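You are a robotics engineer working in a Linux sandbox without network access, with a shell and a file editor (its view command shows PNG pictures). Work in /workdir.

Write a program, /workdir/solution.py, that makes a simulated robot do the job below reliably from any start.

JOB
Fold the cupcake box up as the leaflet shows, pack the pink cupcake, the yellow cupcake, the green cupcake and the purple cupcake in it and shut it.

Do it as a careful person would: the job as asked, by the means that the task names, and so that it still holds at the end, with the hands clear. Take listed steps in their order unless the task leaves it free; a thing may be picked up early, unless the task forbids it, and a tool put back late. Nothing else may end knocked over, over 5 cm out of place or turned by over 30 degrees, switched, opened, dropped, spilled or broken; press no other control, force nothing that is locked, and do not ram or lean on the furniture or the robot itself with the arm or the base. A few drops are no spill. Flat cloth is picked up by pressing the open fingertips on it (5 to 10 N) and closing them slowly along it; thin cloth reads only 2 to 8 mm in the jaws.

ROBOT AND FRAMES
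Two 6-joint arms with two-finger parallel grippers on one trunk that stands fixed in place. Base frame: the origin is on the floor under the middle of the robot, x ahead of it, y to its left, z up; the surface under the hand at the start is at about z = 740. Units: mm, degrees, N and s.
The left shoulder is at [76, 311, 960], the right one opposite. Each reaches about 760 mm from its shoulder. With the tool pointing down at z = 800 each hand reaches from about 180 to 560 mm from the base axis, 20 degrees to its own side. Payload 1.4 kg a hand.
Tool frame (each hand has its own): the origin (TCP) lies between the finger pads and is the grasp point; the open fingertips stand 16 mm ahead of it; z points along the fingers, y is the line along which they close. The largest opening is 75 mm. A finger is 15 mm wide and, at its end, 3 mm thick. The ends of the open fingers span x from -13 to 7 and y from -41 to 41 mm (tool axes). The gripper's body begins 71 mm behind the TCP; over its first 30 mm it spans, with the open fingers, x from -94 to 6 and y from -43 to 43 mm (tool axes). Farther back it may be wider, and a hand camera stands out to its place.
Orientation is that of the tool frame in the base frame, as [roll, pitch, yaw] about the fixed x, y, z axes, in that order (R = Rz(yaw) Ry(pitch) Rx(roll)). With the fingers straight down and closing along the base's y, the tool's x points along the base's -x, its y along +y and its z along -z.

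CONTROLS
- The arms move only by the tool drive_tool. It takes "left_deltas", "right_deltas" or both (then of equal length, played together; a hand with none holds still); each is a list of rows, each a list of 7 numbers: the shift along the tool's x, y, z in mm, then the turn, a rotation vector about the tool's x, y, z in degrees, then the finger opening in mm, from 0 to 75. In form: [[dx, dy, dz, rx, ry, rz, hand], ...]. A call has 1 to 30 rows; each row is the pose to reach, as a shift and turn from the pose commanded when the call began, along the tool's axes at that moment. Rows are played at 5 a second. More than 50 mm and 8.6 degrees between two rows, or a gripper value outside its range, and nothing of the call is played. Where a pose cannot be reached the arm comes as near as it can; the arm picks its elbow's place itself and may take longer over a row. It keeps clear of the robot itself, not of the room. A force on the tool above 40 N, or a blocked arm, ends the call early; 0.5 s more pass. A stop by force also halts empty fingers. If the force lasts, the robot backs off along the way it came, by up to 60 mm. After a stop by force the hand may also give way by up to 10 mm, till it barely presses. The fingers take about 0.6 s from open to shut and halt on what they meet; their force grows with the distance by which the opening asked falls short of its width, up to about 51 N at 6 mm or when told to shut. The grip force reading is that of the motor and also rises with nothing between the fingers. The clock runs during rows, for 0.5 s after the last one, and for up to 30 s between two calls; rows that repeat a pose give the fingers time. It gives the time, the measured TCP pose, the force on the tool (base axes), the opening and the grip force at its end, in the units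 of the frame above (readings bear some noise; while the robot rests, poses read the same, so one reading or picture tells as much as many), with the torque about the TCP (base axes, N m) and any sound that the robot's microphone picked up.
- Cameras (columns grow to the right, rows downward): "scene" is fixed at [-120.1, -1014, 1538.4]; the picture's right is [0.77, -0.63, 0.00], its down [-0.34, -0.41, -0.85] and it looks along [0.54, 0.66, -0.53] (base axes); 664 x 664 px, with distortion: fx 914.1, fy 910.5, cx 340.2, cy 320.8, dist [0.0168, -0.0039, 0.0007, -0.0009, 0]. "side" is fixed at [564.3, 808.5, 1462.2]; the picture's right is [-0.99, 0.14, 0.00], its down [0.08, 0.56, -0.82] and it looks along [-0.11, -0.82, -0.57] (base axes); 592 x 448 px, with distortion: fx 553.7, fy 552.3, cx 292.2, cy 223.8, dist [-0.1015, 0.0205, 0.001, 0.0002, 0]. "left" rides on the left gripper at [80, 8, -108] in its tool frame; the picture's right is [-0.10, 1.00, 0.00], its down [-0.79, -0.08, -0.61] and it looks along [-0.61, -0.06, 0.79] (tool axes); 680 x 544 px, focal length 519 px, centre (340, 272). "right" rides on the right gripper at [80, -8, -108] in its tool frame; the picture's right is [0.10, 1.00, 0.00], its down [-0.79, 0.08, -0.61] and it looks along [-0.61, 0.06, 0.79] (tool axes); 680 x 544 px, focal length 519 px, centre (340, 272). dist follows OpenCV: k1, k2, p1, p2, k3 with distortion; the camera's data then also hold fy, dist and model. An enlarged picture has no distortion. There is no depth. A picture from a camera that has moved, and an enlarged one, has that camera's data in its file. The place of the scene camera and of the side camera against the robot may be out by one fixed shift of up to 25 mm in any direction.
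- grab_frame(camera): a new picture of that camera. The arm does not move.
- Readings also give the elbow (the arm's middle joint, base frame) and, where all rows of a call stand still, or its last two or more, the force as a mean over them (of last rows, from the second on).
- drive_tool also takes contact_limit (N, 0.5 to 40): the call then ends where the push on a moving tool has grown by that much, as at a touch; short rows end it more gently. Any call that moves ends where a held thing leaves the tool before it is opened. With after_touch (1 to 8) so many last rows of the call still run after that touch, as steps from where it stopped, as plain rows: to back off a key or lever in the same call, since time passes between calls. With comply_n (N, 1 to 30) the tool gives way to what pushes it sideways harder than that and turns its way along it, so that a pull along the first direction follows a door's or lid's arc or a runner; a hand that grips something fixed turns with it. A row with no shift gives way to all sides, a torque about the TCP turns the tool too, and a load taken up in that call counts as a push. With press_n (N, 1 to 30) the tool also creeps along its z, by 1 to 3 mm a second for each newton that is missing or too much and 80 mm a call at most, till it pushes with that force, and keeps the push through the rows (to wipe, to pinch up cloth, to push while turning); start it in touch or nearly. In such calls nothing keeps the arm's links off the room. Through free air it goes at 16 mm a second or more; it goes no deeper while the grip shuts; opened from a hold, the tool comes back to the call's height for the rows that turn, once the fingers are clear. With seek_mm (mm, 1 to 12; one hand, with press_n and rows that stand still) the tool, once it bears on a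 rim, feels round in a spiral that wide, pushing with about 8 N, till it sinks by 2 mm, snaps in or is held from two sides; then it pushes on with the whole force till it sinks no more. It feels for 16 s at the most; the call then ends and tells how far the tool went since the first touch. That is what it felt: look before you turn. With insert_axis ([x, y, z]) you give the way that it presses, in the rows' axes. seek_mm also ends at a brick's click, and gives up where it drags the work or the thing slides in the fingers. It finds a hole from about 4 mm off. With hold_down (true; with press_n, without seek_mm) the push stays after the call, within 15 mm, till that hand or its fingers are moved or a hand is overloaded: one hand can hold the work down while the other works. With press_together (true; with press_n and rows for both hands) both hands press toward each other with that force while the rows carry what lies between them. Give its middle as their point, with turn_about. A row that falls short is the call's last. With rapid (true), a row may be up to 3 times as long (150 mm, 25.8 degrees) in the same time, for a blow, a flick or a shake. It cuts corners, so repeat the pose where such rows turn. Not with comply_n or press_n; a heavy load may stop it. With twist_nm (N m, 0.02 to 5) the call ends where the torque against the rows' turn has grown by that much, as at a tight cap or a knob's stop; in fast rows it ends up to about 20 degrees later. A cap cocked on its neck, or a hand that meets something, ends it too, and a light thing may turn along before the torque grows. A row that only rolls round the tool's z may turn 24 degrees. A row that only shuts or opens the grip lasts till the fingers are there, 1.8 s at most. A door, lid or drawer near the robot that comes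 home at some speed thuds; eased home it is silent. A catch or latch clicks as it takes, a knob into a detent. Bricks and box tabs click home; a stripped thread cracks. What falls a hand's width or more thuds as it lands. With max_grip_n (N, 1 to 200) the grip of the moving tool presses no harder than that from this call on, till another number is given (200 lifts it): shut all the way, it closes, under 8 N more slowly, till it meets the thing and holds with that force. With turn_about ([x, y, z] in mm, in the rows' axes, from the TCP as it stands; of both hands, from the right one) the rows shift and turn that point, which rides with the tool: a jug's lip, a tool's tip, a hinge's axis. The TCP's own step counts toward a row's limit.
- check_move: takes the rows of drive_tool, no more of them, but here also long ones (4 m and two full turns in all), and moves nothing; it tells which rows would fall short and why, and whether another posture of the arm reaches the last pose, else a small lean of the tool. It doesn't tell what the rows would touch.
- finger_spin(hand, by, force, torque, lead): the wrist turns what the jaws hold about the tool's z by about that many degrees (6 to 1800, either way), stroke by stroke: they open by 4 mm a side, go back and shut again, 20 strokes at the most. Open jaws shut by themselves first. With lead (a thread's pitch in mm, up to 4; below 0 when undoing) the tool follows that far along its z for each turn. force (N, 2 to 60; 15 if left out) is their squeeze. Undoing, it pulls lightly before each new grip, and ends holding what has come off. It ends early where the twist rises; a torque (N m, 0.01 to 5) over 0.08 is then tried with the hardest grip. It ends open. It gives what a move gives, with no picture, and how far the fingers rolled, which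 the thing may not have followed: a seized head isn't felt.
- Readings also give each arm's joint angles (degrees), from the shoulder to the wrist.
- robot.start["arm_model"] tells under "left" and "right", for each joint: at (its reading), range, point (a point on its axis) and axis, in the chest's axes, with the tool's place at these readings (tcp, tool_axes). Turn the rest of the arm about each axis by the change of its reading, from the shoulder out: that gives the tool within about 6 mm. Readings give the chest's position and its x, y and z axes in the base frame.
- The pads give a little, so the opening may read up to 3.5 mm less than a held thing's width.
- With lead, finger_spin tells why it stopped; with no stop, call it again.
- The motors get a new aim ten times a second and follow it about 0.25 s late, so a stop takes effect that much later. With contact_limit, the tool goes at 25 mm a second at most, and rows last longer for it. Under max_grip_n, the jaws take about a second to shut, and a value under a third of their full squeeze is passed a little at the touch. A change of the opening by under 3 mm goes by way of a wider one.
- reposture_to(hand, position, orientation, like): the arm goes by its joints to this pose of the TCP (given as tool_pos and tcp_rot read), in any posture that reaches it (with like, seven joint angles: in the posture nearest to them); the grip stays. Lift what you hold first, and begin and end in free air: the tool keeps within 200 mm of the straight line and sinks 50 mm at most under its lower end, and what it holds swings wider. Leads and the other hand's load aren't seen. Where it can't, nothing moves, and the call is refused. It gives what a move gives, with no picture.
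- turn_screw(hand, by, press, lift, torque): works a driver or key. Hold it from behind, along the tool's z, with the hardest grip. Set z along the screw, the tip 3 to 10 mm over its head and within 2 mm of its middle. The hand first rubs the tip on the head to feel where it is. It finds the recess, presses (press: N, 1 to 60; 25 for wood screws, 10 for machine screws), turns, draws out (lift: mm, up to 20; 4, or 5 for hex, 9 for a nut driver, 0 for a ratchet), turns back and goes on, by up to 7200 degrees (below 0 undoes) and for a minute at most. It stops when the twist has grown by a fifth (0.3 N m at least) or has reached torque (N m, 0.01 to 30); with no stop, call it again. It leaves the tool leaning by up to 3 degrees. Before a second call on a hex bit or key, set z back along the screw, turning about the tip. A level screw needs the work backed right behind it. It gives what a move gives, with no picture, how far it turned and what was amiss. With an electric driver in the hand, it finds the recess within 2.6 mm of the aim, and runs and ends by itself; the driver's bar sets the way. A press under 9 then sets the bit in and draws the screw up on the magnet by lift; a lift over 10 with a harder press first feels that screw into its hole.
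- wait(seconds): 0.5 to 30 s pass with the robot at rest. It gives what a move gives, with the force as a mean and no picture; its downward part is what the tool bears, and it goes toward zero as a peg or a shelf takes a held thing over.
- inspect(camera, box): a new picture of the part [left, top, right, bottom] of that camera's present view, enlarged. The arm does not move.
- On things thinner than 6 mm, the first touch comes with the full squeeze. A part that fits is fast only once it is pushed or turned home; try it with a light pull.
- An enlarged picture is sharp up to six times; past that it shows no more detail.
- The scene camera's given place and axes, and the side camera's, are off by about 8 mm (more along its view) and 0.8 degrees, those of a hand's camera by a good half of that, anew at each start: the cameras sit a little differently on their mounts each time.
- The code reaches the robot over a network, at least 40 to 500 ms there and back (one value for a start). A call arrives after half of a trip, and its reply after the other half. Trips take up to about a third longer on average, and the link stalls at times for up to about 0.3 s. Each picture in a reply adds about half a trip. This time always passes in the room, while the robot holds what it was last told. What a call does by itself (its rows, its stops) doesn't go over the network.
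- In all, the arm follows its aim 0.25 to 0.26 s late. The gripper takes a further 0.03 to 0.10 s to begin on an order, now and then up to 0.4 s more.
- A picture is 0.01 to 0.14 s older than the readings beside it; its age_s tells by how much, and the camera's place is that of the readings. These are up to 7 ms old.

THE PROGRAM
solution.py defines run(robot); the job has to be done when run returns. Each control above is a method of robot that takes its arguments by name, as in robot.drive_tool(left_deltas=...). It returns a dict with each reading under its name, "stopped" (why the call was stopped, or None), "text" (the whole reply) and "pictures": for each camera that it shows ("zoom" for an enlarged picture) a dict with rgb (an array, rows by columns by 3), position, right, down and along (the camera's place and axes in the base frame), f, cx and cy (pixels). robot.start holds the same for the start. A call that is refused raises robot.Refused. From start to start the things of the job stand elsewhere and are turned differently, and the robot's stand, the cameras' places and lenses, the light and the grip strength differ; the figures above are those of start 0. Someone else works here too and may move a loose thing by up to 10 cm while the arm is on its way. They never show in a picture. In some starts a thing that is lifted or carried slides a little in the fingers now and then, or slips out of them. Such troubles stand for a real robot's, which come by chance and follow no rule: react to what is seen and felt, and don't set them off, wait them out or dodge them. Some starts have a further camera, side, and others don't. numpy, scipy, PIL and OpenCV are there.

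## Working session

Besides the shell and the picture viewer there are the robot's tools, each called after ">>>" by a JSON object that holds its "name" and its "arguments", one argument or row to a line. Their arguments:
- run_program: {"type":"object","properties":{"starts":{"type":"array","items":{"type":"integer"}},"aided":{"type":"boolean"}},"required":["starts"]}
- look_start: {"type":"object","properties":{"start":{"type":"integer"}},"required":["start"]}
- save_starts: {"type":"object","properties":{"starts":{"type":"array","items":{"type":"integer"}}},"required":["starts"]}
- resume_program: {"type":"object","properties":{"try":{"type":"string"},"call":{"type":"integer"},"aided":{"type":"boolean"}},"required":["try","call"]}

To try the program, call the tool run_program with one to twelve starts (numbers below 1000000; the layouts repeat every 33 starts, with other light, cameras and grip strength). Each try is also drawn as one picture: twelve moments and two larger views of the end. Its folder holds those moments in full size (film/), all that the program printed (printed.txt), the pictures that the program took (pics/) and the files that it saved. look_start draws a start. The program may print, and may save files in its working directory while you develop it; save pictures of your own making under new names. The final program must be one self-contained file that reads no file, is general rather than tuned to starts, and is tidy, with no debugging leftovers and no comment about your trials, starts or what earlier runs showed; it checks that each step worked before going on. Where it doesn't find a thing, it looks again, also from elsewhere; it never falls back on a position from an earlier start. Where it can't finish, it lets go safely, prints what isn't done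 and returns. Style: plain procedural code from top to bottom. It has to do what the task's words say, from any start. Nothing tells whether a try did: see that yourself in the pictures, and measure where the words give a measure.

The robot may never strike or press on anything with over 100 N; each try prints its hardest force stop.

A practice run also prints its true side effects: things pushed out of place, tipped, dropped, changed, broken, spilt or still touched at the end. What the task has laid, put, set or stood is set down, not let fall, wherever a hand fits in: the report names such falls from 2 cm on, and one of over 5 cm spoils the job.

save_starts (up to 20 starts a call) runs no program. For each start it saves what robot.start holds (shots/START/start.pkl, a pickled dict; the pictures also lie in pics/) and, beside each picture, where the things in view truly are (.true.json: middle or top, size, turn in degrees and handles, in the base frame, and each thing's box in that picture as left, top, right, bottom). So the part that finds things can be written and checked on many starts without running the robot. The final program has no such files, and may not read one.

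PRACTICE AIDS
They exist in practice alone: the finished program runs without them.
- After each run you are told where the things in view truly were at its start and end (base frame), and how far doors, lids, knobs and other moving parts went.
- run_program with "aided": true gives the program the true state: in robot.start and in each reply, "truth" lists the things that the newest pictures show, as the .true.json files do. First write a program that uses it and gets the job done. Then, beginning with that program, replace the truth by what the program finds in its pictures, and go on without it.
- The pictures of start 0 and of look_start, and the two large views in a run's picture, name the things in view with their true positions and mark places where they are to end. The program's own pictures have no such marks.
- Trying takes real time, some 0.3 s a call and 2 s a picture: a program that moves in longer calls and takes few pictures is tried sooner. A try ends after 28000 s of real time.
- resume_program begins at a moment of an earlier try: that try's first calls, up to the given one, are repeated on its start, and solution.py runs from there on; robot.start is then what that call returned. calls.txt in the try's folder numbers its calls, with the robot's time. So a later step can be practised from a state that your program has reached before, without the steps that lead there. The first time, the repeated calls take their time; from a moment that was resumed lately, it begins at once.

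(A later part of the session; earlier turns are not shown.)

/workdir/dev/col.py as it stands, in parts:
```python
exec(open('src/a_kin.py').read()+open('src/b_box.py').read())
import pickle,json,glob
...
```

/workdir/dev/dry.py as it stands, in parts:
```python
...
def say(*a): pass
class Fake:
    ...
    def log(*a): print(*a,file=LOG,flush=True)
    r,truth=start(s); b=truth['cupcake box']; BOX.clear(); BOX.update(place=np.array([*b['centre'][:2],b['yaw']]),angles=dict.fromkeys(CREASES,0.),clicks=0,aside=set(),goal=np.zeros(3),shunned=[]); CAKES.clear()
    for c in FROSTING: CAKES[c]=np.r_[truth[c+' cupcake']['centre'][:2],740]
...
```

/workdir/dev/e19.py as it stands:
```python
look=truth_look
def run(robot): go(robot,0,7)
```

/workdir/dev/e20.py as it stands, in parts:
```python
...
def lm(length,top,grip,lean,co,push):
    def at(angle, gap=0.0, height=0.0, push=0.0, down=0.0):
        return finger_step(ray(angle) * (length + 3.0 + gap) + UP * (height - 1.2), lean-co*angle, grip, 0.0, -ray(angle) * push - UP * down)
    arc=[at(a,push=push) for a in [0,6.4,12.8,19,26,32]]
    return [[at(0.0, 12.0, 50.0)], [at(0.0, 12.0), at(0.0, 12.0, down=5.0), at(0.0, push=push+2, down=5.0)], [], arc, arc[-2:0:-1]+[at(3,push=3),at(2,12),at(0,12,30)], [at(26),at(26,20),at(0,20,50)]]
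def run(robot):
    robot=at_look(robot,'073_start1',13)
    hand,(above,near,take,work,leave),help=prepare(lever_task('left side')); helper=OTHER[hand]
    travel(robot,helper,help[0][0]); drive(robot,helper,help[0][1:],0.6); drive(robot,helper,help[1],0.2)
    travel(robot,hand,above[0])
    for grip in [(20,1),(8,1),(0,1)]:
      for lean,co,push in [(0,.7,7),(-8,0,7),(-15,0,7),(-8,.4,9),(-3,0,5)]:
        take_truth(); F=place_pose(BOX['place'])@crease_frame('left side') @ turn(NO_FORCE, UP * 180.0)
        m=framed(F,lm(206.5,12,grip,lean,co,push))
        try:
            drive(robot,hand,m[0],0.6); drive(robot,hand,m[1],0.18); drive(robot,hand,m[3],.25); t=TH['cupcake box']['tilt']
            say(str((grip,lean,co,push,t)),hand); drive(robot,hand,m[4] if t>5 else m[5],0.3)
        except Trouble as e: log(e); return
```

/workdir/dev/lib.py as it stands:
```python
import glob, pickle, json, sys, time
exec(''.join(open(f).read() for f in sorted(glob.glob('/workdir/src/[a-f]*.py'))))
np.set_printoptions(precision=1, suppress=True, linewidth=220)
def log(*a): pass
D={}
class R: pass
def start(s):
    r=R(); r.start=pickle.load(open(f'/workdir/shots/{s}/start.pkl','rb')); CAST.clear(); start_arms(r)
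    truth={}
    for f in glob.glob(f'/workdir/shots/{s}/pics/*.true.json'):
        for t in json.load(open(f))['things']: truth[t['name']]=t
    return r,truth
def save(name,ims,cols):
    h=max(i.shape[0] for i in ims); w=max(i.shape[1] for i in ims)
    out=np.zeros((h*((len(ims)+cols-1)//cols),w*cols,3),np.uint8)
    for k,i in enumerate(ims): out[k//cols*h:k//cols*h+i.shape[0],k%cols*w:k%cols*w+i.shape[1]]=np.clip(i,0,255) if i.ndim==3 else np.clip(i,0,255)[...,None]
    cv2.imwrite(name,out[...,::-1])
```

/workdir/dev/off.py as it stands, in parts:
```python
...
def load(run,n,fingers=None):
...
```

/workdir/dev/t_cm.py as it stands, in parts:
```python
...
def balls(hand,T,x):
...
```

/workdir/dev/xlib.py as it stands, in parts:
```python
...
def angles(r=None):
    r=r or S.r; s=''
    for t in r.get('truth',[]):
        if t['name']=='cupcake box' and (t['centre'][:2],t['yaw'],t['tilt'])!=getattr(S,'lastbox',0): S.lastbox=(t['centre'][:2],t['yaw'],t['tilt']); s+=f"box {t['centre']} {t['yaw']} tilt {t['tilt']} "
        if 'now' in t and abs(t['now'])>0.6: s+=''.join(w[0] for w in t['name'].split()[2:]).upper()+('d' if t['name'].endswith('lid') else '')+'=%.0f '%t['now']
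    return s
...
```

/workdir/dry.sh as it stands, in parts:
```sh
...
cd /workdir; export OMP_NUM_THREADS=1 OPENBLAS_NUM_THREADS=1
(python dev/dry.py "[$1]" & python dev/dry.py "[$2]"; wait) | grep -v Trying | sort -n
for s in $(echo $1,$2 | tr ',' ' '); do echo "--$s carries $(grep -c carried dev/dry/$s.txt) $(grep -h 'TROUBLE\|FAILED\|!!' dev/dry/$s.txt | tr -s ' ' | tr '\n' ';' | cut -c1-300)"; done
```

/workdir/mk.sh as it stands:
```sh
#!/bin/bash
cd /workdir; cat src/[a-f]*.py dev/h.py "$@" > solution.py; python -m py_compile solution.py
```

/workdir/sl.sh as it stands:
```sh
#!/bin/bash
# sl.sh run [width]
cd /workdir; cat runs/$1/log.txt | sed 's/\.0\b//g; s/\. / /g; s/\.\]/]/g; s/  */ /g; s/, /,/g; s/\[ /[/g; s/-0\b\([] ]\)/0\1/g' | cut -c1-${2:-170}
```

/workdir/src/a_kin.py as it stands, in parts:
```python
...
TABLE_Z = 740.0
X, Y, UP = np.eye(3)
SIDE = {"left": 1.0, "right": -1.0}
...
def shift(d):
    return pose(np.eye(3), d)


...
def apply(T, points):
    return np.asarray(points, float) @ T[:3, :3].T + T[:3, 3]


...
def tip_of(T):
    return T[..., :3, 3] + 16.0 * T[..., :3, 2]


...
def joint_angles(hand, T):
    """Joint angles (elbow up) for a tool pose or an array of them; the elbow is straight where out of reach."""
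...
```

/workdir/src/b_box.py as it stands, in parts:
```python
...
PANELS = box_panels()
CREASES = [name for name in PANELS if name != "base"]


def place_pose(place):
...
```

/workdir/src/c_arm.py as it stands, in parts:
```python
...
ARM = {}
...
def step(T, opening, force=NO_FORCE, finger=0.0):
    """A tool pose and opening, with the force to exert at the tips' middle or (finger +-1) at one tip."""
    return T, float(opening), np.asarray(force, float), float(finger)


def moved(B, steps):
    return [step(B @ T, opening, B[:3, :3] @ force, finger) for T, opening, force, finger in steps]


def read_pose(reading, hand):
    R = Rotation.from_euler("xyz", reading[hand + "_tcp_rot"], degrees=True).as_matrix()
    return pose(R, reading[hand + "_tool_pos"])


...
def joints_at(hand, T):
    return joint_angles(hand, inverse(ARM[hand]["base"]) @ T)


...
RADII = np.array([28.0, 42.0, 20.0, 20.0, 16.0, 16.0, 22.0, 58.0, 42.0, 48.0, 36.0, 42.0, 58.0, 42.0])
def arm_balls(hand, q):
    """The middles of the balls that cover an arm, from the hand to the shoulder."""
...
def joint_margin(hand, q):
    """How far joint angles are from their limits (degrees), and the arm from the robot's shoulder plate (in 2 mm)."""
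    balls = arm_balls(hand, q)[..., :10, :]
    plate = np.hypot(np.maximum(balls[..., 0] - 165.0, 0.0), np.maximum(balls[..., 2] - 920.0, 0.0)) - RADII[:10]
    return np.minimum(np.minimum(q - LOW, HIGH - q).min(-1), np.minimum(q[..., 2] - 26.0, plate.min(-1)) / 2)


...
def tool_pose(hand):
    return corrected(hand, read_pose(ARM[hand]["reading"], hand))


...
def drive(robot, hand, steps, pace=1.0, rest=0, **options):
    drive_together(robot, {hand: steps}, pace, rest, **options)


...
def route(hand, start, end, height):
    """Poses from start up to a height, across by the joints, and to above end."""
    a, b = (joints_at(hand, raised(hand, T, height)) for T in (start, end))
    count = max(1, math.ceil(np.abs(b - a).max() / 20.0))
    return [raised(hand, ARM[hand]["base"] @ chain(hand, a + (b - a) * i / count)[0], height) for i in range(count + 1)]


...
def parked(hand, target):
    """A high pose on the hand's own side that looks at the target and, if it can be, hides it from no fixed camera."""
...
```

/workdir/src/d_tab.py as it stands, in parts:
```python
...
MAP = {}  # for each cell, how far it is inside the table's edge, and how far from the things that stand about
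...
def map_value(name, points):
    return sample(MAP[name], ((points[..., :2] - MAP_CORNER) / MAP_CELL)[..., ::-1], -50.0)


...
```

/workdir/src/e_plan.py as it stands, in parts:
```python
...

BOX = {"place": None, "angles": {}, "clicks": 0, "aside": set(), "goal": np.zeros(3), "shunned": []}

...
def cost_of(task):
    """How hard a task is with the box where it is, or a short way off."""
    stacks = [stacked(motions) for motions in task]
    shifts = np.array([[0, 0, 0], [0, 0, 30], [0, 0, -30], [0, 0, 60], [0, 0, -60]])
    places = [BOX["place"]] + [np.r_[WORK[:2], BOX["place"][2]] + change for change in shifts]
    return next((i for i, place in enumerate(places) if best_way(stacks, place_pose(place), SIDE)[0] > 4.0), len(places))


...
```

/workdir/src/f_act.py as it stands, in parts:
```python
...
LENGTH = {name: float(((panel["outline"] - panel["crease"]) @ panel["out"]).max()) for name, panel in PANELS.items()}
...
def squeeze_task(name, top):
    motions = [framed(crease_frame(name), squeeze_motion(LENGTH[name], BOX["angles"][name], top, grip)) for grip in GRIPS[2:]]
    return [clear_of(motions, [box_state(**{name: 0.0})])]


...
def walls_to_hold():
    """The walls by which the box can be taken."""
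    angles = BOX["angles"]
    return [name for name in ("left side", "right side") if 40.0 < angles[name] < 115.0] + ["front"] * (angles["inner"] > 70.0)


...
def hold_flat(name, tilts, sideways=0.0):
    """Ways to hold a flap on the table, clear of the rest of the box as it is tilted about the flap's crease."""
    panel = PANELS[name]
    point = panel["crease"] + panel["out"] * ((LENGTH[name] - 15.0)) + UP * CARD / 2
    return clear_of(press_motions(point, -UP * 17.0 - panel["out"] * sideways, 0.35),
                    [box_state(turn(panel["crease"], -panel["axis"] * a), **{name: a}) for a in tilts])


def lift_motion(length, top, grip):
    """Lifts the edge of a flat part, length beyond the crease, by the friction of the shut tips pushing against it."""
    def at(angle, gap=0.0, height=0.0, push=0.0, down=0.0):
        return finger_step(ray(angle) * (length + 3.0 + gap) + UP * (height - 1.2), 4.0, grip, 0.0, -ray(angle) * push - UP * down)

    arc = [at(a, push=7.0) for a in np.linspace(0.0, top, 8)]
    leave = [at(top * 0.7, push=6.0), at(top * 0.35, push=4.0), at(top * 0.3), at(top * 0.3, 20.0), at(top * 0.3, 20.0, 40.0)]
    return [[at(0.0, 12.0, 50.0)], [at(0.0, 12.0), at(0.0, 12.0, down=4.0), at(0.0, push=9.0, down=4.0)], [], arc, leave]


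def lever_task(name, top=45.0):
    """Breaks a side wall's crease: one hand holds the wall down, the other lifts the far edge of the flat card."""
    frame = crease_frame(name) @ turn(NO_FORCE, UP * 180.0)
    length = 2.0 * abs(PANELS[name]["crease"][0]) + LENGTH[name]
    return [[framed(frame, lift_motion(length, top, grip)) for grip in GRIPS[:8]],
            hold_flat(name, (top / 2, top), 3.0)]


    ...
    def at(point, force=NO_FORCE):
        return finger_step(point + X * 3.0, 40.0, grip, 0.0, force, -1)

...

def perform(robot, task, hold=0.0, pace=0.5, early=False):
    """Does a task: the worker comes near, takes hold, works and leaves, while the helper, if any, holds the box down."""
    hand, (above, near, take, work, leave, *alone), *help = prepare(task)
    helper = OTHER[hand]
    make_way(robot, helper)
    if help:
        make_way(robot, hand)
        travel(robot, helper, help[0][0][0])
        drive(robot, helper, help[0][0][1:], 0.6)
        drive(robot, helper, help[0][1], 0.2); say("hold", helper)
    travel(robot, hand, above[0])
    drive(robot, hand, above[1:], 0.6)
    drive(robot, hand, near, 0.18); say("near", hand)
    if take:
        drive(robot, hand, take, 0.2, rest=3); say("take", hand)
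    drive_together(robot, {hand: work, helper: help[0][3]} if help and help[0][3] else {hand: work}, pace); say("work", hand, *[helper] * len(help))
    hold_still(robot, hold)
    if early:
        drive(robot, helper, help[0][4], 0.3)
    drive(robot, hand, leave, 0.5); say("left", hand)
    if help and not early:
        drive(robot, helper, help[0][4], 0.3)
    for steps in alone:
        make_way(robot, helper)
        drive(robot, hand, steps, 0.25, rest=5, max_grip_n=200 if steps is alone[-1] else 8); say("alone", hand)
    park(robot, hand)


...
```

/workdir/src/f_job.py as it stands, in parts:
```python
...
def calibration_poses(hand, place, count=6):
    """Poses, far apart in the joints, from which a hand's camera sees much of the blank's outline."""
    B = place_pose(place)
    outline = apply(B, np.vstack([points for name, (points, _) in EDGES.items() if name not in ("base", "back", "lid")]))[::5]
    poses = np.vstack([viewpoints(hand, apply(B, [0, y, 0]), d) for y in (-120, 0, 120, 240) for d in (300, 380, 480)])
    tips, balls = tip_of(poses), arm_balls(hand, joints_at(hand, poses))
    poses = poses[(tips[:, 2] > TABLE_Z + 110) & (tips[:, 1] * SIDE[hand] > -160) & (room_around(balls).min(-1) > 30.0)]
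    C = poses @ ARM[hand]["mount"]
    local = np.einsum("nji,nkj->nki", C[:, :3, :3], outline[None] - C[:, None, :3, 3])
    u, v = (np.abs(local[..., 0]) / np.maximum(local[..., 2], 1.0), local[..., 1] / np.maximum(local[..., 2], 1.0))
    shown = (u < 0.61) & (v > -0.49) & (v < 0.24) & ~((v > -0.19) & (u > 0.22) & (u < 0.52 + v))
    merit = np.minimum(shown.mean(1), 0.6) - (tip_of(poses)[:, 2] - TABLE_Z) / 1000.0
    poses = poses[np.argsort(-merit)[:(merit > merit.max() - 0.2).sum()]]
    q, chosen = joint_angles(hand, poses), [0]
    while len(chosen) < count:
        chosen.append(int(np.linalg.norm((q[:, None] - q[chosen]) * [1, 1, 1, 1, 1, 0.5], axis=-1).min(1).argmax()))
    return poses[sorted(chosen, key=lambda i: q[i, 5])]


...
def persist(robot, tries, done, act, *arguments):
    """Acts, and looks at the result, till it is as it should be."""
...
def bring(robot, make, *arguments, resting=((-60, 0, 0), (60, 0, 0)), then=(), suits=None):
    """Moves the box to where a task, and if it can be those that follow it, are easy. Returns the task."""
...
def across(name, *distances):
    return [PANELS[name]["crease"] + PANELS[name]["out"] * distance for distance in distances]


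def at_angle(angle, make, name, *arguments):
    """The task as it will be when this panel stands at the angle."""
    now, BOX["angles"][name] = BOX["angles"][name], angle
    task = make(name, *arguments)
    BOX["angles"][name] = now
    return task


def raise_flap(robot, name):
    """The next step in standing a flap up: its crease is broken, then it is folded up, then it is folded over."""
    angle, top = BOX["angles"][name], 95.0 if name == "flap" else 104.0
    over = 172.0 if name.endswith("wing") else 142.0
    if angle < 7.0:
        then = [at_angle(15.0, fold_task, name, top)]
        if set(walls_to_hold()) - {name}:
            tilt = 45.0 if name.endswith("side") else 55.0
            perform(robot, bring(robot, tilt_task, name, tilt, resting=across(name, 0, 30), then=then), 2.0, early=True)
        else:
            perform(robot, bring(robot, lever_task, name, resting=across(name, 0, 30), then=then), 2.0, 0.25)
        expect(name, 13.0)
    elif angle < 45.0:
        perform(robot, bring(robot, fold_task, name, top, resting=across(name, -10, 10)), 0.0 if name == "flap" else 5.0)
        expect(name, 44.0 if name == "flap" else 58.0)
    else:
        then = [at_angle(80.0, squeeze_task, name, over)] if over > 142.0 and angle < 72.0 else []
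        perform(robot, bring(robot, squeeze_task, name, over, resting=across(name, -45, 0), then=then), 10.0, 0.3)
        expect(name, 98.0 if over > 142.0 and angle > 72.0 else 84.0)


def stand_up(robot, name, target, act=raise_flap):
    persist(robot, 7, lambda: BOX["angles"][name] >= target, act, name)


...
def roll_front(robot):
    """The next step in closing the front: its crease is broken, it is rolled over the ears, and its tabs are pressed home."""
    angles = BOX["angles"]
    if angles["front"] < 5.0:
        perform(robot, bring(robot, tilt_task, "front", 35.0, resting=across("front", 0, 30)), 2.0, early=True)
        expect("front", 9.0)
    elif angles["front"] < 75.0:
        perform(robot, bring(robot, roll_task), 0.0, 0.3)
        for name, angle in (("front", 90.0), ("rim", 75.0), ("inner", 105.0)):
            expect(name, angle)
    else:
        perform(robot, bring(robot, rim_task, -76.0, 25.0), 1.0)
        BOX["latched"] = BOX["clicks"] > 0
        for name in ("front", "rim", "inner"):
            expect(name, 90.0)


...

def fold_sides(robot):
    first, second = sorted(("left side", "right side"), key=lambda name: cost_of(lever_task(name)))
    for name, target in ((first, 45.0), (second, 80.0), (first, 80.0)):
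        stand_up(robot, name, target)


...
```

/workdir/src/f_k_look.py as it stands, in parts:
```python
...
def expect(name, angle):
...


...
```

```bash
cd /workdir && sed -i 's/\[0,6.4,12.8,19,26,32\]/[0,6.4,12.8,17,21]/; s/for grip in \[(20,1),(8,1),(0,1)\]/for grip in [(20,1),(6,1),(30,1)]/; s/for lean,co,push in .*:/for lean,co,push in [(-8,0,5),(-14,0,5),(-20,0,5),(-8,0,7),(-14,0,7)]:/' dev/e20.py && ./mk.sh dev/e20.py
```

```text
(no output)
```

>>> {"name": "resume_program", "arguments": {
  "try": "073_start1",
  "call": 171,
  "aided": true
}}

```text
start 1: the program ran to its end; ended at 539 s after 38 calls; force stops 0; side effects: cake box left side is still touched; picture: runs/081_start1/film.png
truly, at the start (base frame, mm): cupcake box middle [524.0, -277.0, 741.0], turned 143.0 degrees; pink cupcake middle [457.0, -34.0, 761.0], turned -40.0 degrees; cupcake box inside top [523.0, -279.0, 743.0], turned 143.0 degrees; yellow cupcake middle [528.0, -52.0, 761.0], turned -82.0 degrees; green cupcake middle [622.0, 226.0, 761.0], turned 130.0 degrees; purple cupcake middle [637.0, 50.0, 761.0], turned 148.0 degrees; cupcake box right side middle [441.0, -215.0, 741.0], turned to -0.0 degrees (shut 90.0, open 0.0); cupcake box right back ear middle [377.0, -302.0, 741.0], turned to 0.0 degrees (shut 90.0, open 0.0); cupcake box right front ear middle [506.0, -130.0, 741.0], turned to -0.0 degrees (shut 90.0, open 0.0); cupcake box right lid wing middle [321.0, -393.0, 741.0], turned to 0.0 degrees (shut 90.0, open 0.0); cupcake box back wall middle [459.0, -364.0, 741.0], turned to -0.0 degrees (shut 90.0, open 0.0); cupcake box front wall middle [589.0, -191.0, 741.0], turned to -0.0 degrees (shut 90.0, open 0.0); cupcake box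 lid middle [397.0, -446.0, 741.0], turned to 0.0 degrees (shut 90.0, open 0.0); cupcake box wall top middle [607.0, -167.0, 741.0], turned to -0.0 degrees (shut 90.0, open 0.0); cupcake box inner wall middle [625.0, -143.0, 741.0], turned to -0.0 degrees (shut 90.0, open 0.0)
truly, at the end (base frame, mm): cupcake box middle [490.0, -89.0, 743.0], turned 98.0 degrees; pink cupcake middle [468.0, 246.0, 761.0], turned -41.0 degrees; cupcake box inside top [488.0, -90.0, 744.0], turned 98.0 degrees; yellow cupcake middle [349.0, 251.0, 761.0], turned -2.0 degrees; green cupcake middle [622.0, 226.0, 761.0], turned 130.0 degrees; purple cupcake middle [543.0, 248.0, 761.0], turned 149.0 degrees; cupcake box left side middle [505.0, -192.0, 741.0], turned to 0.8 degrees (shut 90.0, open 0.0); cupcake box right side middle [475.0, 13.0, 745.0], turned to 0.8 degrees (shut 90.0, open 0.0); cupcake box left back ear middle [399.0, -207.0, 742.0], turned to 0.6 degrees (shut 90.0, open 0.0); cupcake box left front ear middle [612.0, -175.0, 742.0], turned to 0.2 degrees (shut 90.0, open 0.0); cupcake box right back ear middle [369.0, -3.0, 745.0], turned to 0.1 degrees (shut 90.0, open 0.0); cupcake box right front ear middle [581.0, 28.0, 745.0], turned to 0.3 degrees (shut 90.0, open 0.0); cupcake box back wall middle [383.0, -105.0, 743.0], turned to 0.0 degrees (shut 90.0, open 0.0); cupcake box front wall middle [597.0, -74.0, 743.0], turned to 0.7 degrees (shut 90.0, open 0.0); cupcake box wall top middle [627.0, -69.0, 743.0], turned to 0.2 degrees (shut 90.0, open 0.0); cupcake box inner wall middle [656.0, -65.0, 744.0], turned to -0.0 degrees (shut 90.0, open 0.0)
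truly, parts that move: cupcake box right side turns from 90 (shut) to 0 (open) degrees: -0 at the start, -0 to 9.9 on the way, 0.8 at the end; cupcake box right back ear turns from 90 (shut) to 0 (open) degrees: 0 at the start, 0 to 0.2 on the way, 0.1 at the end; cupcake box right front ear turns from 90 (shut) to 0 (open) degrees: -0 at the start, -0 to 0.4 on the way, 0.3 at the end; cupcake box right lid wing turns from 90 (shut) to 0 (open) degrees: 0 at the start, 0 to 0.1 on the way, 0.1 at the end; cupcake box back wall turns from 90 (shut) to 0 (open) degrees: -0 at the start, -0 to 4 on the way, 0 at the end; cupcake box front wall turns from 90 (shut) to 0 (open) degrees: -0 at the start, -0 to 1.1 on the way, 0.7 at the end; cupcake box lid turns from 90 (shut) to 0 (open) degrees: 0 at the start, -1.1 to 0 on the way, -1 at the end; cupcake box wall top turns from 90 (shut) to 0 (open) degrees: -0 at the start, -0 to 0.2 on the way, 0.2 at the end
```

```bash
cd /workdir; ./sl.sh 081_start1 130
```

```text
 way left [6,37] margin 14
((20,1),-8,0,5,0) t449 l [92 1 74] e [-26 1 -4] F [0 -1 0] w0 box(473,-85,741,105 t0) pi(468,246,761 t0) ye(349,251,761 t0) gr(622
((20,1),-14,0,5,17) t461 l [123 0 72] e [2 0 -5] F [-7 -1 0] w0 box(474,-88,765,105 t17) rs=8 B=4 ls=15 
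((20,1),-20,0,5,17) t474 l [124 0 72] e [3 0 -6] F [-9 -2 0] w0 
((20,1),-8,0,7,16) t486 l [124 1 69] e [3 2 -9] F [-6 1 0] w0 box(474,-87,763,105 t16) 
((20,1),-14,0,7,17) t500 l [123 0 73] e [0 0 -5] F [-8 0 -1] w0 box(475,-88,765,105 t17) 
((6,1),-8,0,5,18) t512 l [125 0 71] e [1 0 -6] F [-7 -3 0] w0 box(475,-88,766,105 t18) 
((6,1),-14,0,5,13) t524 l [118 -8 63] e [-11 -39 -13] F [-14 -3 -1] w0 box(492,-92,759,98 t13) ls=13 
((6,1),-20,0,5,1) t537 l [100 9 61] e [-18 10 -15] F [-2 -2 0] w0 box(490,-90,743,98 t1) rs=1 B=0 ls=1 
 ODD ['left hand out of reach,approached as far as the arm can: row 4 (row 4: joint 4 at its end (1 is at the shoulder); short by 
an arm was held up: it fell short
```

```bash
cd /workdir && cat > dev/t1.py <<'E'
exec(open('/workdir/dev/lib.py').read())
for run,h in (('073_start16','left'),('073_start5','right')):
    d=pickle.load(open(f'/workdir/runs/{run}/ck_end.pkl','rb')); ARM.update(d['ARM']); r=ARM[h]['reading']
    T=read_pose(r,h); q=joint_angles(h,T); print(run,h,q,r[h+'_joint angles'],'tip',tip_of(T),'z',T[:3,2],'x',T[:3,0],'margin',joint_margin(h,q)); print(np.column_stack([arm_balls(h,q),RADII]).round().astype(int).tolist())
E
python dev/t1.py
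```

```text
073_start16 left [ 96.1  15.1  90.1  51.9 110.9  94.6] [96.1, 15.1, 0.0, 90.1, 52.0, 111.0, 94.6] tip [  36.4 -145.3  970.6] z [ 0.3 -0.4 -0.9] x [-0.9 -0.1 -0.3] margin 23.44133644660539
[[-90, -102, 1060, 28], [37, -88, 1096, 42], [83, -48, 1054, 20], [81, -148, 1100, 20], [12, -75, 1040, 16], [10, -138, 1069, 16], [30, -122, 1022, 22], [17, -102, 1155, 58], [21, -68, 1141, 42], [22, -51, 1208, 48], [34, 54, 1234, 36], [44, 148, 1259, 42], [51, 212, 1215, 58], [53, 239, 1113, 42]]
073_start5 right [ 33.  -30.6 133.3  78.4 107.4   0.4] [33.1, -30.7, 0.0, 133.2, 78.4, 107.4, 0.5] tip [ 164.2 -296.9  944.9] z [ 0.1 -0.3 -1. ] x [-0.8 -0.5  0. ] margin 9.613244265087033
[[70, -309, 1074, 28], [182, -239, 1069, 42], [189, -185, 1019, 20], [246, -273, 1052, 20], [136, -241, 1026, 16], [172, -297, 1047, 16], [166, -276, 998, 22], [206, -205, 1117, 58], [174, -226, 1118, 42], [186, -218, 1192, 48], [96, -277, 1213, 36], [16, -328, 1234, 42], [-36, -362, 1187, 58], [9, -333, 1096, 42]]
```

```bash
cd /workdir
python - <<'E'
def sub(p,a,b):
    s=open(p).read(); assert s.count(a)==1,(p,a,s.count(a)); open(p,'w').write(s.replace(a,b))
A='src/f_act.py'
sub(A,'UP * (height - 1.2), 4.0, grip','UP * (height - 1.2), -14.0, grip')
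sub(A,'arc = [at(a, push=7.0) for','arc = [at(a, push=6.5) for')
sub(A,'[at(0.0, 12.0), at(0.0, 12.0, down=4.0), at(0.0, push=9.0, down=4.0)]','[at(0.0, 12.0), at(0.0, 12.0, down=5.0), at(0.0, push=8.5, down=5.0)]')
sub(A,'panel["out"] * ((LENGTH[name] - 15.0)) + UP','panel["out"] * LENGTH[name] * 0.55 + UP')
sub(A,'''def perform(robot, task, hold=0.0, pace=0.5, early=False):
    """Does a task: the worker comes near, takes hold, works and leaves, while the helper, if any, holds the box down."""
''','''def lowest(T, opening):
    return apply(T, [[x, side * (opening / 2 + y), 16.0] for x in (-6.5, 6.5) for y in (0.0, 3.0) for side in (-1, 1)])[:, 2].min()


def feel_table(robot, hand, target):
    """Touches the table below a step. Returns how much higher the arm's readings put it than it is."""
    T, opening, _, finger = target
    if map_value("table", tip_of(T)[None])[0] < 25.0:
        return 0.0
    T = shift(UP * (TABLE_Z - lowest(T, opening))) @ T
    drive(robot, hand, [step(shift(UP * 8.0) @ T, opening)], 0.3)
    drive(robot, hand, [step(T, opening, -UP * 5.0, finger)], 0.12, rest=1); log("   felt %.1f" % (lowest(tool_pose(hand), opening) - TABLE_Z))
    return float(np.clip(lowest(tool_pose(hand), opening) - TABLE_Z + 0.7, -6.0, 6.0))


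def perform(robot, task, hold=0.0, pace=0.5, early=False, feel=False):
    """Does a task: the worker comes near, takes hold, works and leaves, while the helper, if any, holds the box down.

    With early the helper lets go first; with feel the worker feels for the table before it slips under the card."""
''')
sub(A,'''    drive(robot, hand, near, 0.18); say("near", hand)
    if take:''','''    if feel:
        lift = shift(UP * feel_table(robot, hand, near[0]))
        near, take, work = (moved(lift, phase) for phase in (near, take, work))
    drive(robot, hand, near, 0.18); say("near", hand)
    if take:''')
J='src/f_job.py'
sub(J,'''    if angle < 7.0:
        then = [at_angle(15.0, fold_task, name, top)]
        if set(walls_to_hold()) - {name}:
            tilt = 45.0 if name.endswith("side") else 55.0
            perform(robot, bring(robot, tilt_task, name, tilt, resting''','''    missed, BOX["forked"] = BOX["forked"] == name and angle < 18.0, None
    if angle < 9.0 or missed:
        then = [at_angle(15.0, fold_task, name, top)]
        if walls_to_hold():
            perform(robot, bring(robot, tilt_task, name, 55.0, resting''')
sub(J,'''        expect(name, 13.0)
    elif angle < 45.0:
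        perform(robot, bring(robot, fold_task, name, top, resting=across(name, -10, 10)), 0.0 if name == "flap" else 5.0)
''','''        expect(name, 15.0)
    elif angle < 45.0:
        task, BOX["forked"] = bring(robot, fold_task, name, top, resting=across(name, -10, 10)), name
        perform(robot, task, 0.0 if name == "flap" else 5.0, feel=angle < 25.0)
''')
sub(J,'''        perform(robot, bring(robot, roll_task), 0.0, 0.3)''','''        perform(robot, bring(robot, roll_task), 0.0, 0.3, feel=angles["front"] < 15.0)''')
sub(J,'''def fold_sides(robot):
    first, second = sorted(("left side", "right side"), key=lambda name: cost_of(lever_task(name)))
    for name, target in ((first, 45.0), (second, 80.0), (first, 80.0)):
        stand_up(robot, name, target)
''','''def raise_side(robot):
    """The next step in standing the side walls up: one is raised far enough to lift the box by, then the other is done."""
    low, high = sorted(SIDES, key=BOX["angles"].get)
    if BOX["angles"][high] < 9.0:
        high = min(SIDES, key=lambda name: cost_of(lever_task(name)))
    raise_flap(robot, high if BOX["angles"][high] < 45.0 else low if BOX["angles"][low] < 45.0 or BOX["angles"][high] >= 80.0 else
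               min(SIDES, key=lambda name: cost_of(squeeze_task(name, 142.0))))


def fold_sides(robot):
    persist(robot, 16, lambda: min(map(BOX["angles"].get, SIDES)) >= 80.0, raise_side)
''')
sub(J,'persist(robot, 7, lambda: BOX["angles"][name] >= target','persist(robot, 9, lambda: BOX["angles"][name] >= target')
sub(J,'(tips[:, 1] * SIDE[hand] > -160) &','(tips[:, 1] * SIDE[hand] > -160) & (tips[:, 0] > 225) &')
sub('src/e_plan.py','"shunned": []}','"shunned": [], "forked": None}')
sub('src/b_box.py','CREASES = [name for name in PANELS if name != "base"]\n','CREASES = [name for name in PANELS if name != "base"]\nSIDES = ("left side", "right side")\n')
sub(A,'for name in ("left side", "right side") if 40','for name in SIDES if 40')
sub('dev/dry.py','shunned=[])','shunned=[],forked=None)')
E
cat > dev/t2.py <<'E'
exec(open('/workdir/dev/lib.py').read())
for s in range(20):
    r,truth=start(s); b=truth['cupcake box']; BOX.update(place=np.array([*b['centre'][:2],b['yaw']]),angles=dict.fromkeys(CREASES,0.))
    try: MAP.update(pickle.load(open(f'/workdir/dev/dry/map{s}.pkl','rb')))
    except: continue
    out=[]
    for h in SIDE:
        P=calibration_poses(h,BOX['place']); P=[parked(h,np.r_[BOX['place'][:2],740])]+list(P)+[parked(h,np.r_[BOX['place'][:2],740])]
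        path=np.array([T for a,b in zip(P,P[1:]) for T in route(h,a,b,120.)]); tips=tip_of(path); balls=arm_balls(h,joints_at(h,path))[:,:10]
        out+=[h[0],len({T.tobytes() for T in P})-1,'x%.0f'%tips[:,0].min(),'plate%.0f'%np.hypot(np.maximum(tips[:,0]-165,0),np.maximum(tips[:,2]-920,0)).min(),'mast%.0f'%(np.hypot(balls[...,0]+25,balls[...,1])-RADII[:10]).min(),'jm%.0f'%joint_margin(h,joints_at(h,path)).min()]
    print(s,*out)
E
python dev/t2.py
```

```text
0 l 6 x277 plate112 mast142 jm6 r 6 x316 plate168 mast206 jm7
1 l 6 x298 plate202 mast243 jm6 r 6 x296 plate131 mast252 jm8
2 l 6 x245 plate98 mast136 jm9 r 6 x230 plate77 mast102 jm8
3 l 6 x229 plate64 mast113 jm8 r 6 x231 plate66 mast169 jm6
4 l 6 x252 plate166 mast211 jm9 r 6 x278 plate142 mast204 jm8
5 l 6 x232 plate93 mast130 jm6 r 6 x230 plate65 mast141 jm8
6 l 6 x256 plate118 mast171 jm8 r 6 x257 plate112 mast235 jm10
11 l 6 x226 plate82 mast142 jm6 r 6 x224 plate62 mast162 jm6
13 l 6 x226 plate61 mast96 jm6 r 6 x249 plate89 mast149 jm7
14 l 6 x282 plate170 mast232 jm8 r 6 x243 plate78 mast203 jm8
16 l 6 x238 plate73 mast128 jm6 r 6 x208 plate43 mast132 jm7
17 l 6 x249 plate125 mast138 jm8 r 6 x279 plate170 mast297 jm9
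18 l 6 x244 plate97 mast135 jm8 r 6 x230 plate65 mast170 jm8
```

```bash
cd /workdir && ./mk.sh dev/e19.py
```

```text
(no output)
```

>>> {"name": "run_program", "arguments": {
  "starts": [0,16,5,1],
  "aided": true
}}

```text
start 0: the program ran to its end; ended at 1929 s after 740 calls; force stops 1, the hardest at 47 N; side effects: none; picture: runs/082_start0/film.png
truly, at the start (base frame, mm): cupcake box middle [473.0, -168.0, 741.0], turned -163.0 degrees; pink cupcake middle [511.0, 173.0, 761.0], turned -126.0 degrees; cupcake box inside top [473.0, -170.0, 743.0], turned -163.0 degrees; yellow cupcake middle [498.0, 83.0, 761.0], turned -34.0 degrees; green cupcake middle [591.0, 31.0, 761.0], turned -16.0 degrees; purple cupcake middle [621.0, 151.0, 761.0], turned -171.0 degrees; cupcake box right front ear middle [343.0, -94.0, 741.0], turned to -0.0 degrees (shut 90.0, open 0.0); cupcake box right side middle [374.0, -198.0, 741.0], turned to -0.0 degrees (shut 90.0, open 0.0); cupcake box front wall middle [442.0, -64.0, 741.0], turned to -0.0 degrees (shut 90.0, open 0.0); cupcake box wall top middle [433.0, -36.0, 741.0], turned to -0.0 degrees (shut 90.0, open 0.0); cupcake box inner wall middle [425.0, -8.0, 741.0], turned to -0.0 degrees (shut 90.0, open 0.0); cupcake box right back ear middle [405.0, -301.0, 741.0], turned to 0.0 degrees (shut 90.0, open 0.0); cupcake box back wall middle [504.0, -272.0, 741.0], turned to -0.0 degrees (shut 90.0, open 0.0); cupcake box left front ear middle [541.0, -36.0, 741.0], turned to -0.0 degrees (shut 90.0, open 0.0); cupcake box left side middle [572.0, -139.0, 741.0], turned to -0.0 degrees (shut 90.0, open 0.0); cupcake box right lid wing middle [445.0, -400.0, 741.0], turned to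 0.0 degrees (shut 90.0, open 0.0)
truly, at the end (base frame, mm): cupcake box middle [479.0, -46.0, 741.0], turned 9.0 degrees; pink cupcake middle [586.0, 297.0, 761.0], turned -126.0 degrees; cupcake box inside top [479.0, -45.0, 743.0], turned 9.0 degrees; yellow cupcake middle [365.0, 295.0, 761.0], turned -84.0 degrees; green cupcake middle [587.0, 214.0, 761.0], turned 46.0 degrees; purple cupcake middle [502.0, 303.0, 761.0], turned -108.0 degrees; cupcake box lid flap middle [432.0, 259.0, 742.0], turned to 0.3 degrees (shut 90.0, open 0.0); cupcake box inner wall middle [494.0, -143.0, 814.0], turned to 11.8 degrees (shut 90.0, open 0.0); cupcake box left lid wing middle [355.0, 151.0, 742.0], turned to 0.6 degrees (shut 90.0, open 0.0); cupcake box wall top middle [496.0, -156.0, 788.0], turned to 53.0 degrees (shut 90.0, open 0.0); cupcake box lid middle [447.0, 162.0, 742.0], turned to -0.9 degrees (shut 90.0, open 0.0); cupcake box left front ear middle [441.0, -133.0, 772.0], turned to 87.4 degrees (shut 90.0, open 0.0); cupcake box front wall middle [494.0, -142.0, 763.0], turned to 54.6 degrees (shut 90.0, open 0.0); cupcake box left side middle [400.0, -59.0, 768.0], turned to 81.7 degrees (shut 90.0, open 0.0); cupcake box right lid wing middle [538.0, 180.0, 742.0], turned to 0.7 degrees (shut 90.0, open 0.0); cupcake box right front ear middle [543.0, -117.0, 772.0], turned to 86.6 degrees (shut 90.0, open 0.0)
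truly, parts that move: cupcake box right front ear turns from 90 (shut) to 0 (open) degrees: -0 at the start, -2.2 to 145.5 on the way, 86.6 at the end; cupcake box right side turns from 90 (shut) to 0 (open) degrees: -0 at the start, -0.2 to 135.3 on the way, 80.9 at the end; cupcake box front wall turns from 90 (shut) to 0 (open) degrees: -0 at the start, -12.4 to 95.1 on the way, 54.6 at the end; cupcake box wall top turns from 90 (shut) to 0 (open) degrees: -0 at the start, -9.9 to 91.1 on the way, 53 at the end; cupcake box inner wall turns from 90 (shut) to 0 (open) degrees: -0 at the start, -7.9 to 28.7 on the way, 11.8 at the end; cupcake box right back ear turns from 90 (shut) to 0 (open) degrees: 0 at the start, -1.8 to 155 on the way, 91.2 at the end; cupcake box back wall turns from 90 (shut) to 0 (open) degrees: -0 at the start, -0.4 to 15.3 on the way, 0.7 at the end; cupcake box left front ear turns from 90 (shut) to 0 (open) degrees: -0 at the start, -4.3 to 154.4 on the way, 87.4 at the end
Trying again: the box cannot be moved that way
Trying again: the box cannot be moved that way
Trying again: the box cannot be moved that way
Trying again: the box cannot be moved that way
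Trying again: the box cannot be moved that way
Trying again: an arm was held up: it fell short
Trying again: an arm was held up: stopped in row 19 (right hand): the force on the tool passed its limit at 47 N (the readings are from after the stop); the commanded pose is now the measured one

start 16: the program ran to its end; ended at 202 s after 106 calls; force stops 0; side effects: none; picture: runs/082_start16/film.png
truly, at the start (base frame, mm): cupcake box middle [340.0, -202.0, 741.0], turned -57.0 degrees; pink cupcake middle [680.0, 144.0, 761.0], turned 165.0 degrees; cupcake box inside top [341.0, -201.0, 743.0], turned -57.0 degrees; yellow cupcake middle [366.0, 39.0, 761.0], turned 138.0 degrees; green cupcake middle [558.0, 85.0, 761.0], turned -34.0 degrees; purple cupcake middle [708.0, 2.0, 761.0], turned 148.0 degrees; cupcake box right side middle [397.0, -288.0, 741.0], turned to -0.0 degrees (shut 90.0, open 0.0); cupcake box right front ear middle [307.0, -347.0, 741.0], turned to -0.0 degrees (shut 90.0, open 0.0); cupcake box front wall middle [250.0, -261.0, 741.0], turned to -0.0 degrees (shut 90.0, open 0.0); cupcake box right back ear middle [487.0, -228.0, 741.0], turned to 0.0 degrees (shut 90.0, open 0.0); cupcake box back wall middle [430.0, -142.0, 741.0], turned to -0.0 degrees (shut 90.0, open 0.0); cupcake box wall top middle [225.0, -278.0, 741.0], turned to -0.0 degrees (shut 90.0, open 0.0); cupcake box left side middle [283.0, -116.0, 741.0], turned to -0.0 degrees (shut 90.0, open 0.0); cupcake box inner wall middle [200.0, -294.0, 741.0], turned to -0.0 degrees (shut 90.0, open 0.0); cupcake box left front ear middle [194.0, -175.0, 741.0], turned to -0.0 degrees (shut 90.0, open 0.0); cupcake box left back ear middle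 [373.0, -56.0, 741.0], turned to 0.0 degrees (shut 90.0, open 0.0)
truly, at the end (base frame, mm): cupcake box middle [340.0, -202.0, 741.0], turned -57.0 degrees; pink cupcake middle [570.0, 281.0, 761.0], turned 124.0 degrees; cupcake box inside top [341.0, -201.0, 743.0], turned -57.0 degrees; yellow cupcake middle [489.0, 221.0, 761.0], turned 168.0 degrees; green cupcake middle [571.0, 199.0, 761.0], turned -55.0 degrees; purple cupcake middle [708.0, 2.0, 761.0], turned 148.0 degrees; cupcake box right front ear middle [307.0, -347.0, 741.0], turned to -0.0 degrees (shut 90.0, open 0.0); cupcake box front wall middle [250.0, -261.0, 741.0], turned to -0.0 degrees (shut 90.0, open 0.0); cupcake box wall top middle [225.0, -278.0, 741.0], turned to -0.0 degrees (shut 90.0, open 0.0); cupcake box inner wall middle [200.0, -294.0, 741.0], turned to -0.0 degrees (shut 90.0, open 0.0); cupcake box right side middle [397.0, -288.0, 741.0], turned to -0.0 degrees (shut 90.0, open 0.0); leaflet middle [500.0, -518.0, 873.0], turned -131.0 degrees; cupcake box left front ear middle [194.0, -175.0, 741.0], turned to -0.0 degrees (shut 90.0, open 0.0); cupcake box left side middle [283.0, -116.0, 741.0], turned to -0.0 degrees (shut 90.0, open 0.0); cupcake box right back ear middle [487.0, -228.0, 741.0], turned to 0.0 degrees (shut 90.0, open 0.0); cupcake box back wall middle [430.0, -142.0, 741.0], turned to -0.0 degrees (shut 90.0, open 0.0)
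truly, parts that move: cupcake box right side turns from 90 (shut) to 0 (open) degrees: -0 at the start, -0 to -0 on the way, -0 at the end; cupcake box right front ear turns from 90 (shut) to 0 (open) degrees: -0 at the start, -0 to -0 on the way, -0 at the end; cupcake box front wall turns from 90 (shut) to 0 (open) degrees: -0 at the start, -0 to -0 on the way, -0 at the end; cupcake box right back ear turns from 90 (shut) to 0 (open) degrees: 0 at the start, 0 to 0 on the way, 0 at the end; cupcake box back wall turns from 90 (shut) to 0 (open) degrees: -0 at the start, -0 to -0 on the way, -0 at the end; cupcake box wall top turns from 90 (shut) to 0 (open) degrees: -0 at the start, -0 to -0 on the way, -0 at the end; cupcake box left side turns from 90 (shut) to 0 (open) degrees: -0 at the start, -0 to -0 on the way, -0 at the end; cupcake box inner wall turns from 90 (shut) to 0 (open) degrees: -0 at the start, -0 to -0 on the way, -0 at the end
Trying again: the purple cupcake is out of reach
Trying again: the purple cupcake is out of reach
Trying again: the purple cupcake is out of reach
Trying again: the purple cupcake is out of reach

start 5: the program ran to its end; ended at 919 s after 387 calls; force stops 0; side effects: none; picture: runs/082_start5/film.png
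truly, at the start (base frame, mm): cupcake box middle [370.0, -254.0, 741.0], turned 121.0 degrees; pink cupcake middle [360.0, 31.0, 761.0], turned 31.0 degrees; cupcake box inside top [368.0, -255.0, 743.0], turned 121.0 degrees; yellow cupcake middle [566.0, 182.0, 761.0], turned 70.0 degrees; green cupcake middle [521.0, 47.0, 761.0], turned -130.0 degrees; purple cupcake middle [704.0, -49.0, 761.0], turned 96.0 degrees; cupcake box right side middle [316.0, -166.0, 741.0], turned to -0.0 degrees (shut 90.0, open 0.0); cupcake box right back ear middle [224.0, -222.0, 741.0], turned to 0.0 degrees (shut 90.0, open 0.0); cupcake box back wall middle [277.0, -311.0, 741.0], turned to -0.0 degrees (shut 90.0, open 0.0); cupcake box right front ear middle [408.0, -110.0, 741.0], turned to -0.0 degrees (shut 90.0, open 0.0); cupcake box front wall middle [462.0, -198.0, 741.0], turned to -0.0 degrees (shut 90.0, open 0.0); cupcake box right lid wing middle [138.0, -287.0, 741.0], turned to 0.0 degrees (shut 90.0, open 0.0); cupcake box wall top middle [488.0, -182.0, 741.0], turned to -0.0 degrees (shut 90.0, open 0.0); cupcake box lid middle [189.0, -364.0, 741.0], turned to 0.0 degrees (shut 90.0, open 0.0); cupcake box left side middle [424.0, -342.0, 741.0], turned to -0.0 degrees (shut 90.0, open 0.0); cupcake box left back ear middle [332.0, -398.0, 741.0], turned to 0.0 degrees (shut 90.0, open 0.0)
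truly, at the end (base frame, mm): cupcake box middle [476.0, -60.0, 742.0], turned 45.0 degrees; pink cupcake middle [495.0, 221.0, 761.0], turned 39.0 degrees; cupcake box inside top [474.0, -59.0, 743.0], turned 45.0 degrees; yellow cupcake middle [570.0, 282.0, 761.0], turned 80.0 degrees; green cupcake middle [572.0, 204.0, 761.0], turned -131.0 degrees; purple cupcake middle [580.0, 123.0, 761.0], turned 106.0 degrees; leaflet middle [458.0, -518.0, 873.0], turned -142.0 degrees; cupcake box lid flap middle [258.0, 160.0, 741.0], turned to 0.1 degrees (shut 90.0, open 0.0); cupcake box left side middle [417.0, -118.0, 768.0], turned to 78.1 degrees (shut 90.0, open 0.0); cupcake box left front ear middle [493.0, -194.0, 767.0], turned to -0.2 degrees (shut 90.0, open 0.0); cupcake box right lid wing middle [390.0, 158.0, 742.0], turned to 1.0 degrees (shut 90.0, open 0.0); cupcake box left back ear middle [342.0, -41.0, 767.0], turned to -0.1 degrees (shut 90.0, open 0.0); cupcake box lid middle [327.0, 90.0, 742.0], turned to -0.2 degrees (shut 90.0, open 0.0)
truly, parts that move: cupcake box right side turns from 90 (shut) to 0 (open) degrees: -0 at the start, -0 to 98.9 on the way, 55.2 at the end; cupcake box right back ear turns from 90 (shut) to 0 (open) degrees: 0 at the start, 0 to 3.1 on the way, 0.9 at the end; cupcake box back wall turns from 90 (shut) to 0 (open) degrees: -0 at the start, -0.7 to 13.9 on the way, 0.1 at the end; cupcake box right front ear turns from 90 (shut) to 0 (open) degrees: -0 at the start, -0 to 0.1 on the way, 0.1 at the end; cupcake box front wall turns from 90 (shut) to 0 (open) degrees: -0 at the start, -0 to 1.7 on the way, 0.3 at the end; cupcake box right lid wing turns from 90 (shut) to 0 (open) degrees: 0 at the start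, 0 to 1.4 on the way, 1 at the end; cupcake box wall top turns from 90 (shut) to 0 (open) degrees: -0 at the start, -0 to -0 on the way, -0 at the end; cupcake box lid turns from 90 (shut) to 0 (open) degrees: 0 at the start, -0.2 to 0.1 on the way, -0.2 at the end
Trying again: an arm was held up: stopped in row 8 (right hand): the held thing left the tool; the commanded pose is now the measured one

start 1: the program ran to its end; ended at 946 s after 355 calls; force stops 1, the hardest at 40 N; side effects: none; picture: runs/082_start1/film.png
truly, at the start (base frame, mm): cupcake box middle [524.0, -277.0, 741.0], turned 143.0 degrees; pink cupcake middle [457.0, -34.0, 761.0], turned -40.0 degrees; cupcake box inside top [523.0, -279.0, 743.0], turned 143.0 degrees; yellow cupcake middle [528.0, -52.0, 761.0], turned -82.0 degrees; green cupcake middle [622.0, 226.0, 761.0], turned 130.0 degrees; purple cupcake middle [637.0, 50.0, 761.0], turned 148.0 degrees; cupcake box right side middle [441.0, -215.0, 741.0], turned to -0.0 degrees (shut 90.0, open 0.0); cupcake box right back ear middle [377.0, -302.0, 741.0], turned to 0.0 degrees (shut 90.0, open 0.0); cupcake box right front ear middle [506.0, -130.0, 741.0], turned to -0.0 degrees (shut 90.0, open 0.0); cupcake box right lid wing middle [321.0, -393.0, 741.0], turned to 0.0 degrees (shut 90.0, open 0.0); cupcake box back wall middle [459.0, -364.0, 741.0], turned to -0.0 degrees (shut 90.0, open 0.0); cupcake box front wall middle [589.0, -191.0, 741.0], turned to -0.0 degrees (shut 90.0, open 0.0); cupcake box lid middle [397.0, -446.0, 741.0], turned to 0.0 degrees (shut 90.0, open 0.0); cupcake box wall top middle [607.0, -167.0, 741.0], turned to -0.0 degrees (shut 90.0, open 0.0);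 cupcake box inner wall middle [625.0, -143.0, 741.0], turned to -0.0 degrees (shut 90.0, open 0.0)
truly, at the end (base frame, mm): cupcake box middle [443.0, -70.0, 742.0], turned 43.0 degrees; pink cupcake middle [468.0, 245.0, 761.0], turned -41.0 degrees; cupcake box inside top [442.0, -69.0, 743.0], turned 43.0 degrees; yellow cupcake middle [349.0, 250.0, 761.0], turned -3.0 degrees; green cupcake middle [622.0, 226.0, 761.0], turned 130.0 degrees; purple cupcake middle [542.0, 247.0, 761.0], turned 149.0 degrees; cupcake box left front ear middle [457.0, -205.0, 768.0], turned to -1.0 degrees (shut 90.0, open 0.0); cupcake box left side middle [384.0, -126.0, 768.0], turned to 79.8 degrees (shut 90.0, open 0.0); cupcake box lid flap middle [232.0, 155.0, 741.0], turned to -0.5 degrees (shut 90.0, open 0.0); cupcake box right lid wing middle [364.0, 149.0, 742.0], turned to 0.9 degrees (shut 90.0, open 0.0); cupcake box left back ear middle [310.0, -48.0, 768.0], turned to -1.0 degrees (shut 90.0, open 0.0); cupcake box lid middle [299.0, 84.0, 741.0], turned to 0.0 degrees (shut 90.0, open 0.0); cupcake box front wall middle [517.0, -149.0, 742.0], turned to 0.2 degrees (shut 90.0, open 0.0); cupcake box wall top middle [538.0, -171.0, 742.0], turned to -0.1 degrees (shut 90.0, open 0.0); cupcake box inner wall middle [558.0, -193.0, 742.0], turned to -0.0 degrees (shut 90.0, open 0.0)
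truly, parts that move: cupcake box right side turns from 90 (shut) to 0 (open) degrees: -0 at the start, -0 to 127.2 on the way, 75 at the end; cupcake box right back ear turns from 90 (shut) to 0 (open) degrees: 0 at the start, 0 to 3.3 on the way, 0.5 at the end; cupcake box right front ear turns from 90 (shut) to 0 (open) degrees: -0 at the start, -0 to 0.2 on the way, 0.1 at the end; cupcake box right lid wing turns from 90 (shut) to 0 (open) degrees: 0 at the start, 0 to 1.4 on the way, 0.9 at the end; cupcake box back wall turns from 90 (shut) to 0 (open) degrees: -0 at the start, -5.2 to 12.9 on the way, -0 at the end; cupcake box front wall turns from 90 (shut) to 0 (open) degrees: -0 at the start, -0 to 1.9 on the way, 0.2 at the end; cupcake box lid turns from 90 (shut) to 0 (open) degrees: 0 at the start, -1.2 to 0.2 on the way, 0 at the end; cupcake box wall top turns from 90 (shut) to 0 (open) degrees: -0 at the start, -0.1 to -0 on the way, -0.1 at the end
Trying again: an arm was held up: stopped in row 10 (left hand): the held thing left the tool; the commanded pose is now the measured one
Trying again: an arm was held up: stopped in row 8 (right hand): the force on the tool passed its limit at 40 N (the readings are from after the stop); the commanded pose is now the measured one
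```

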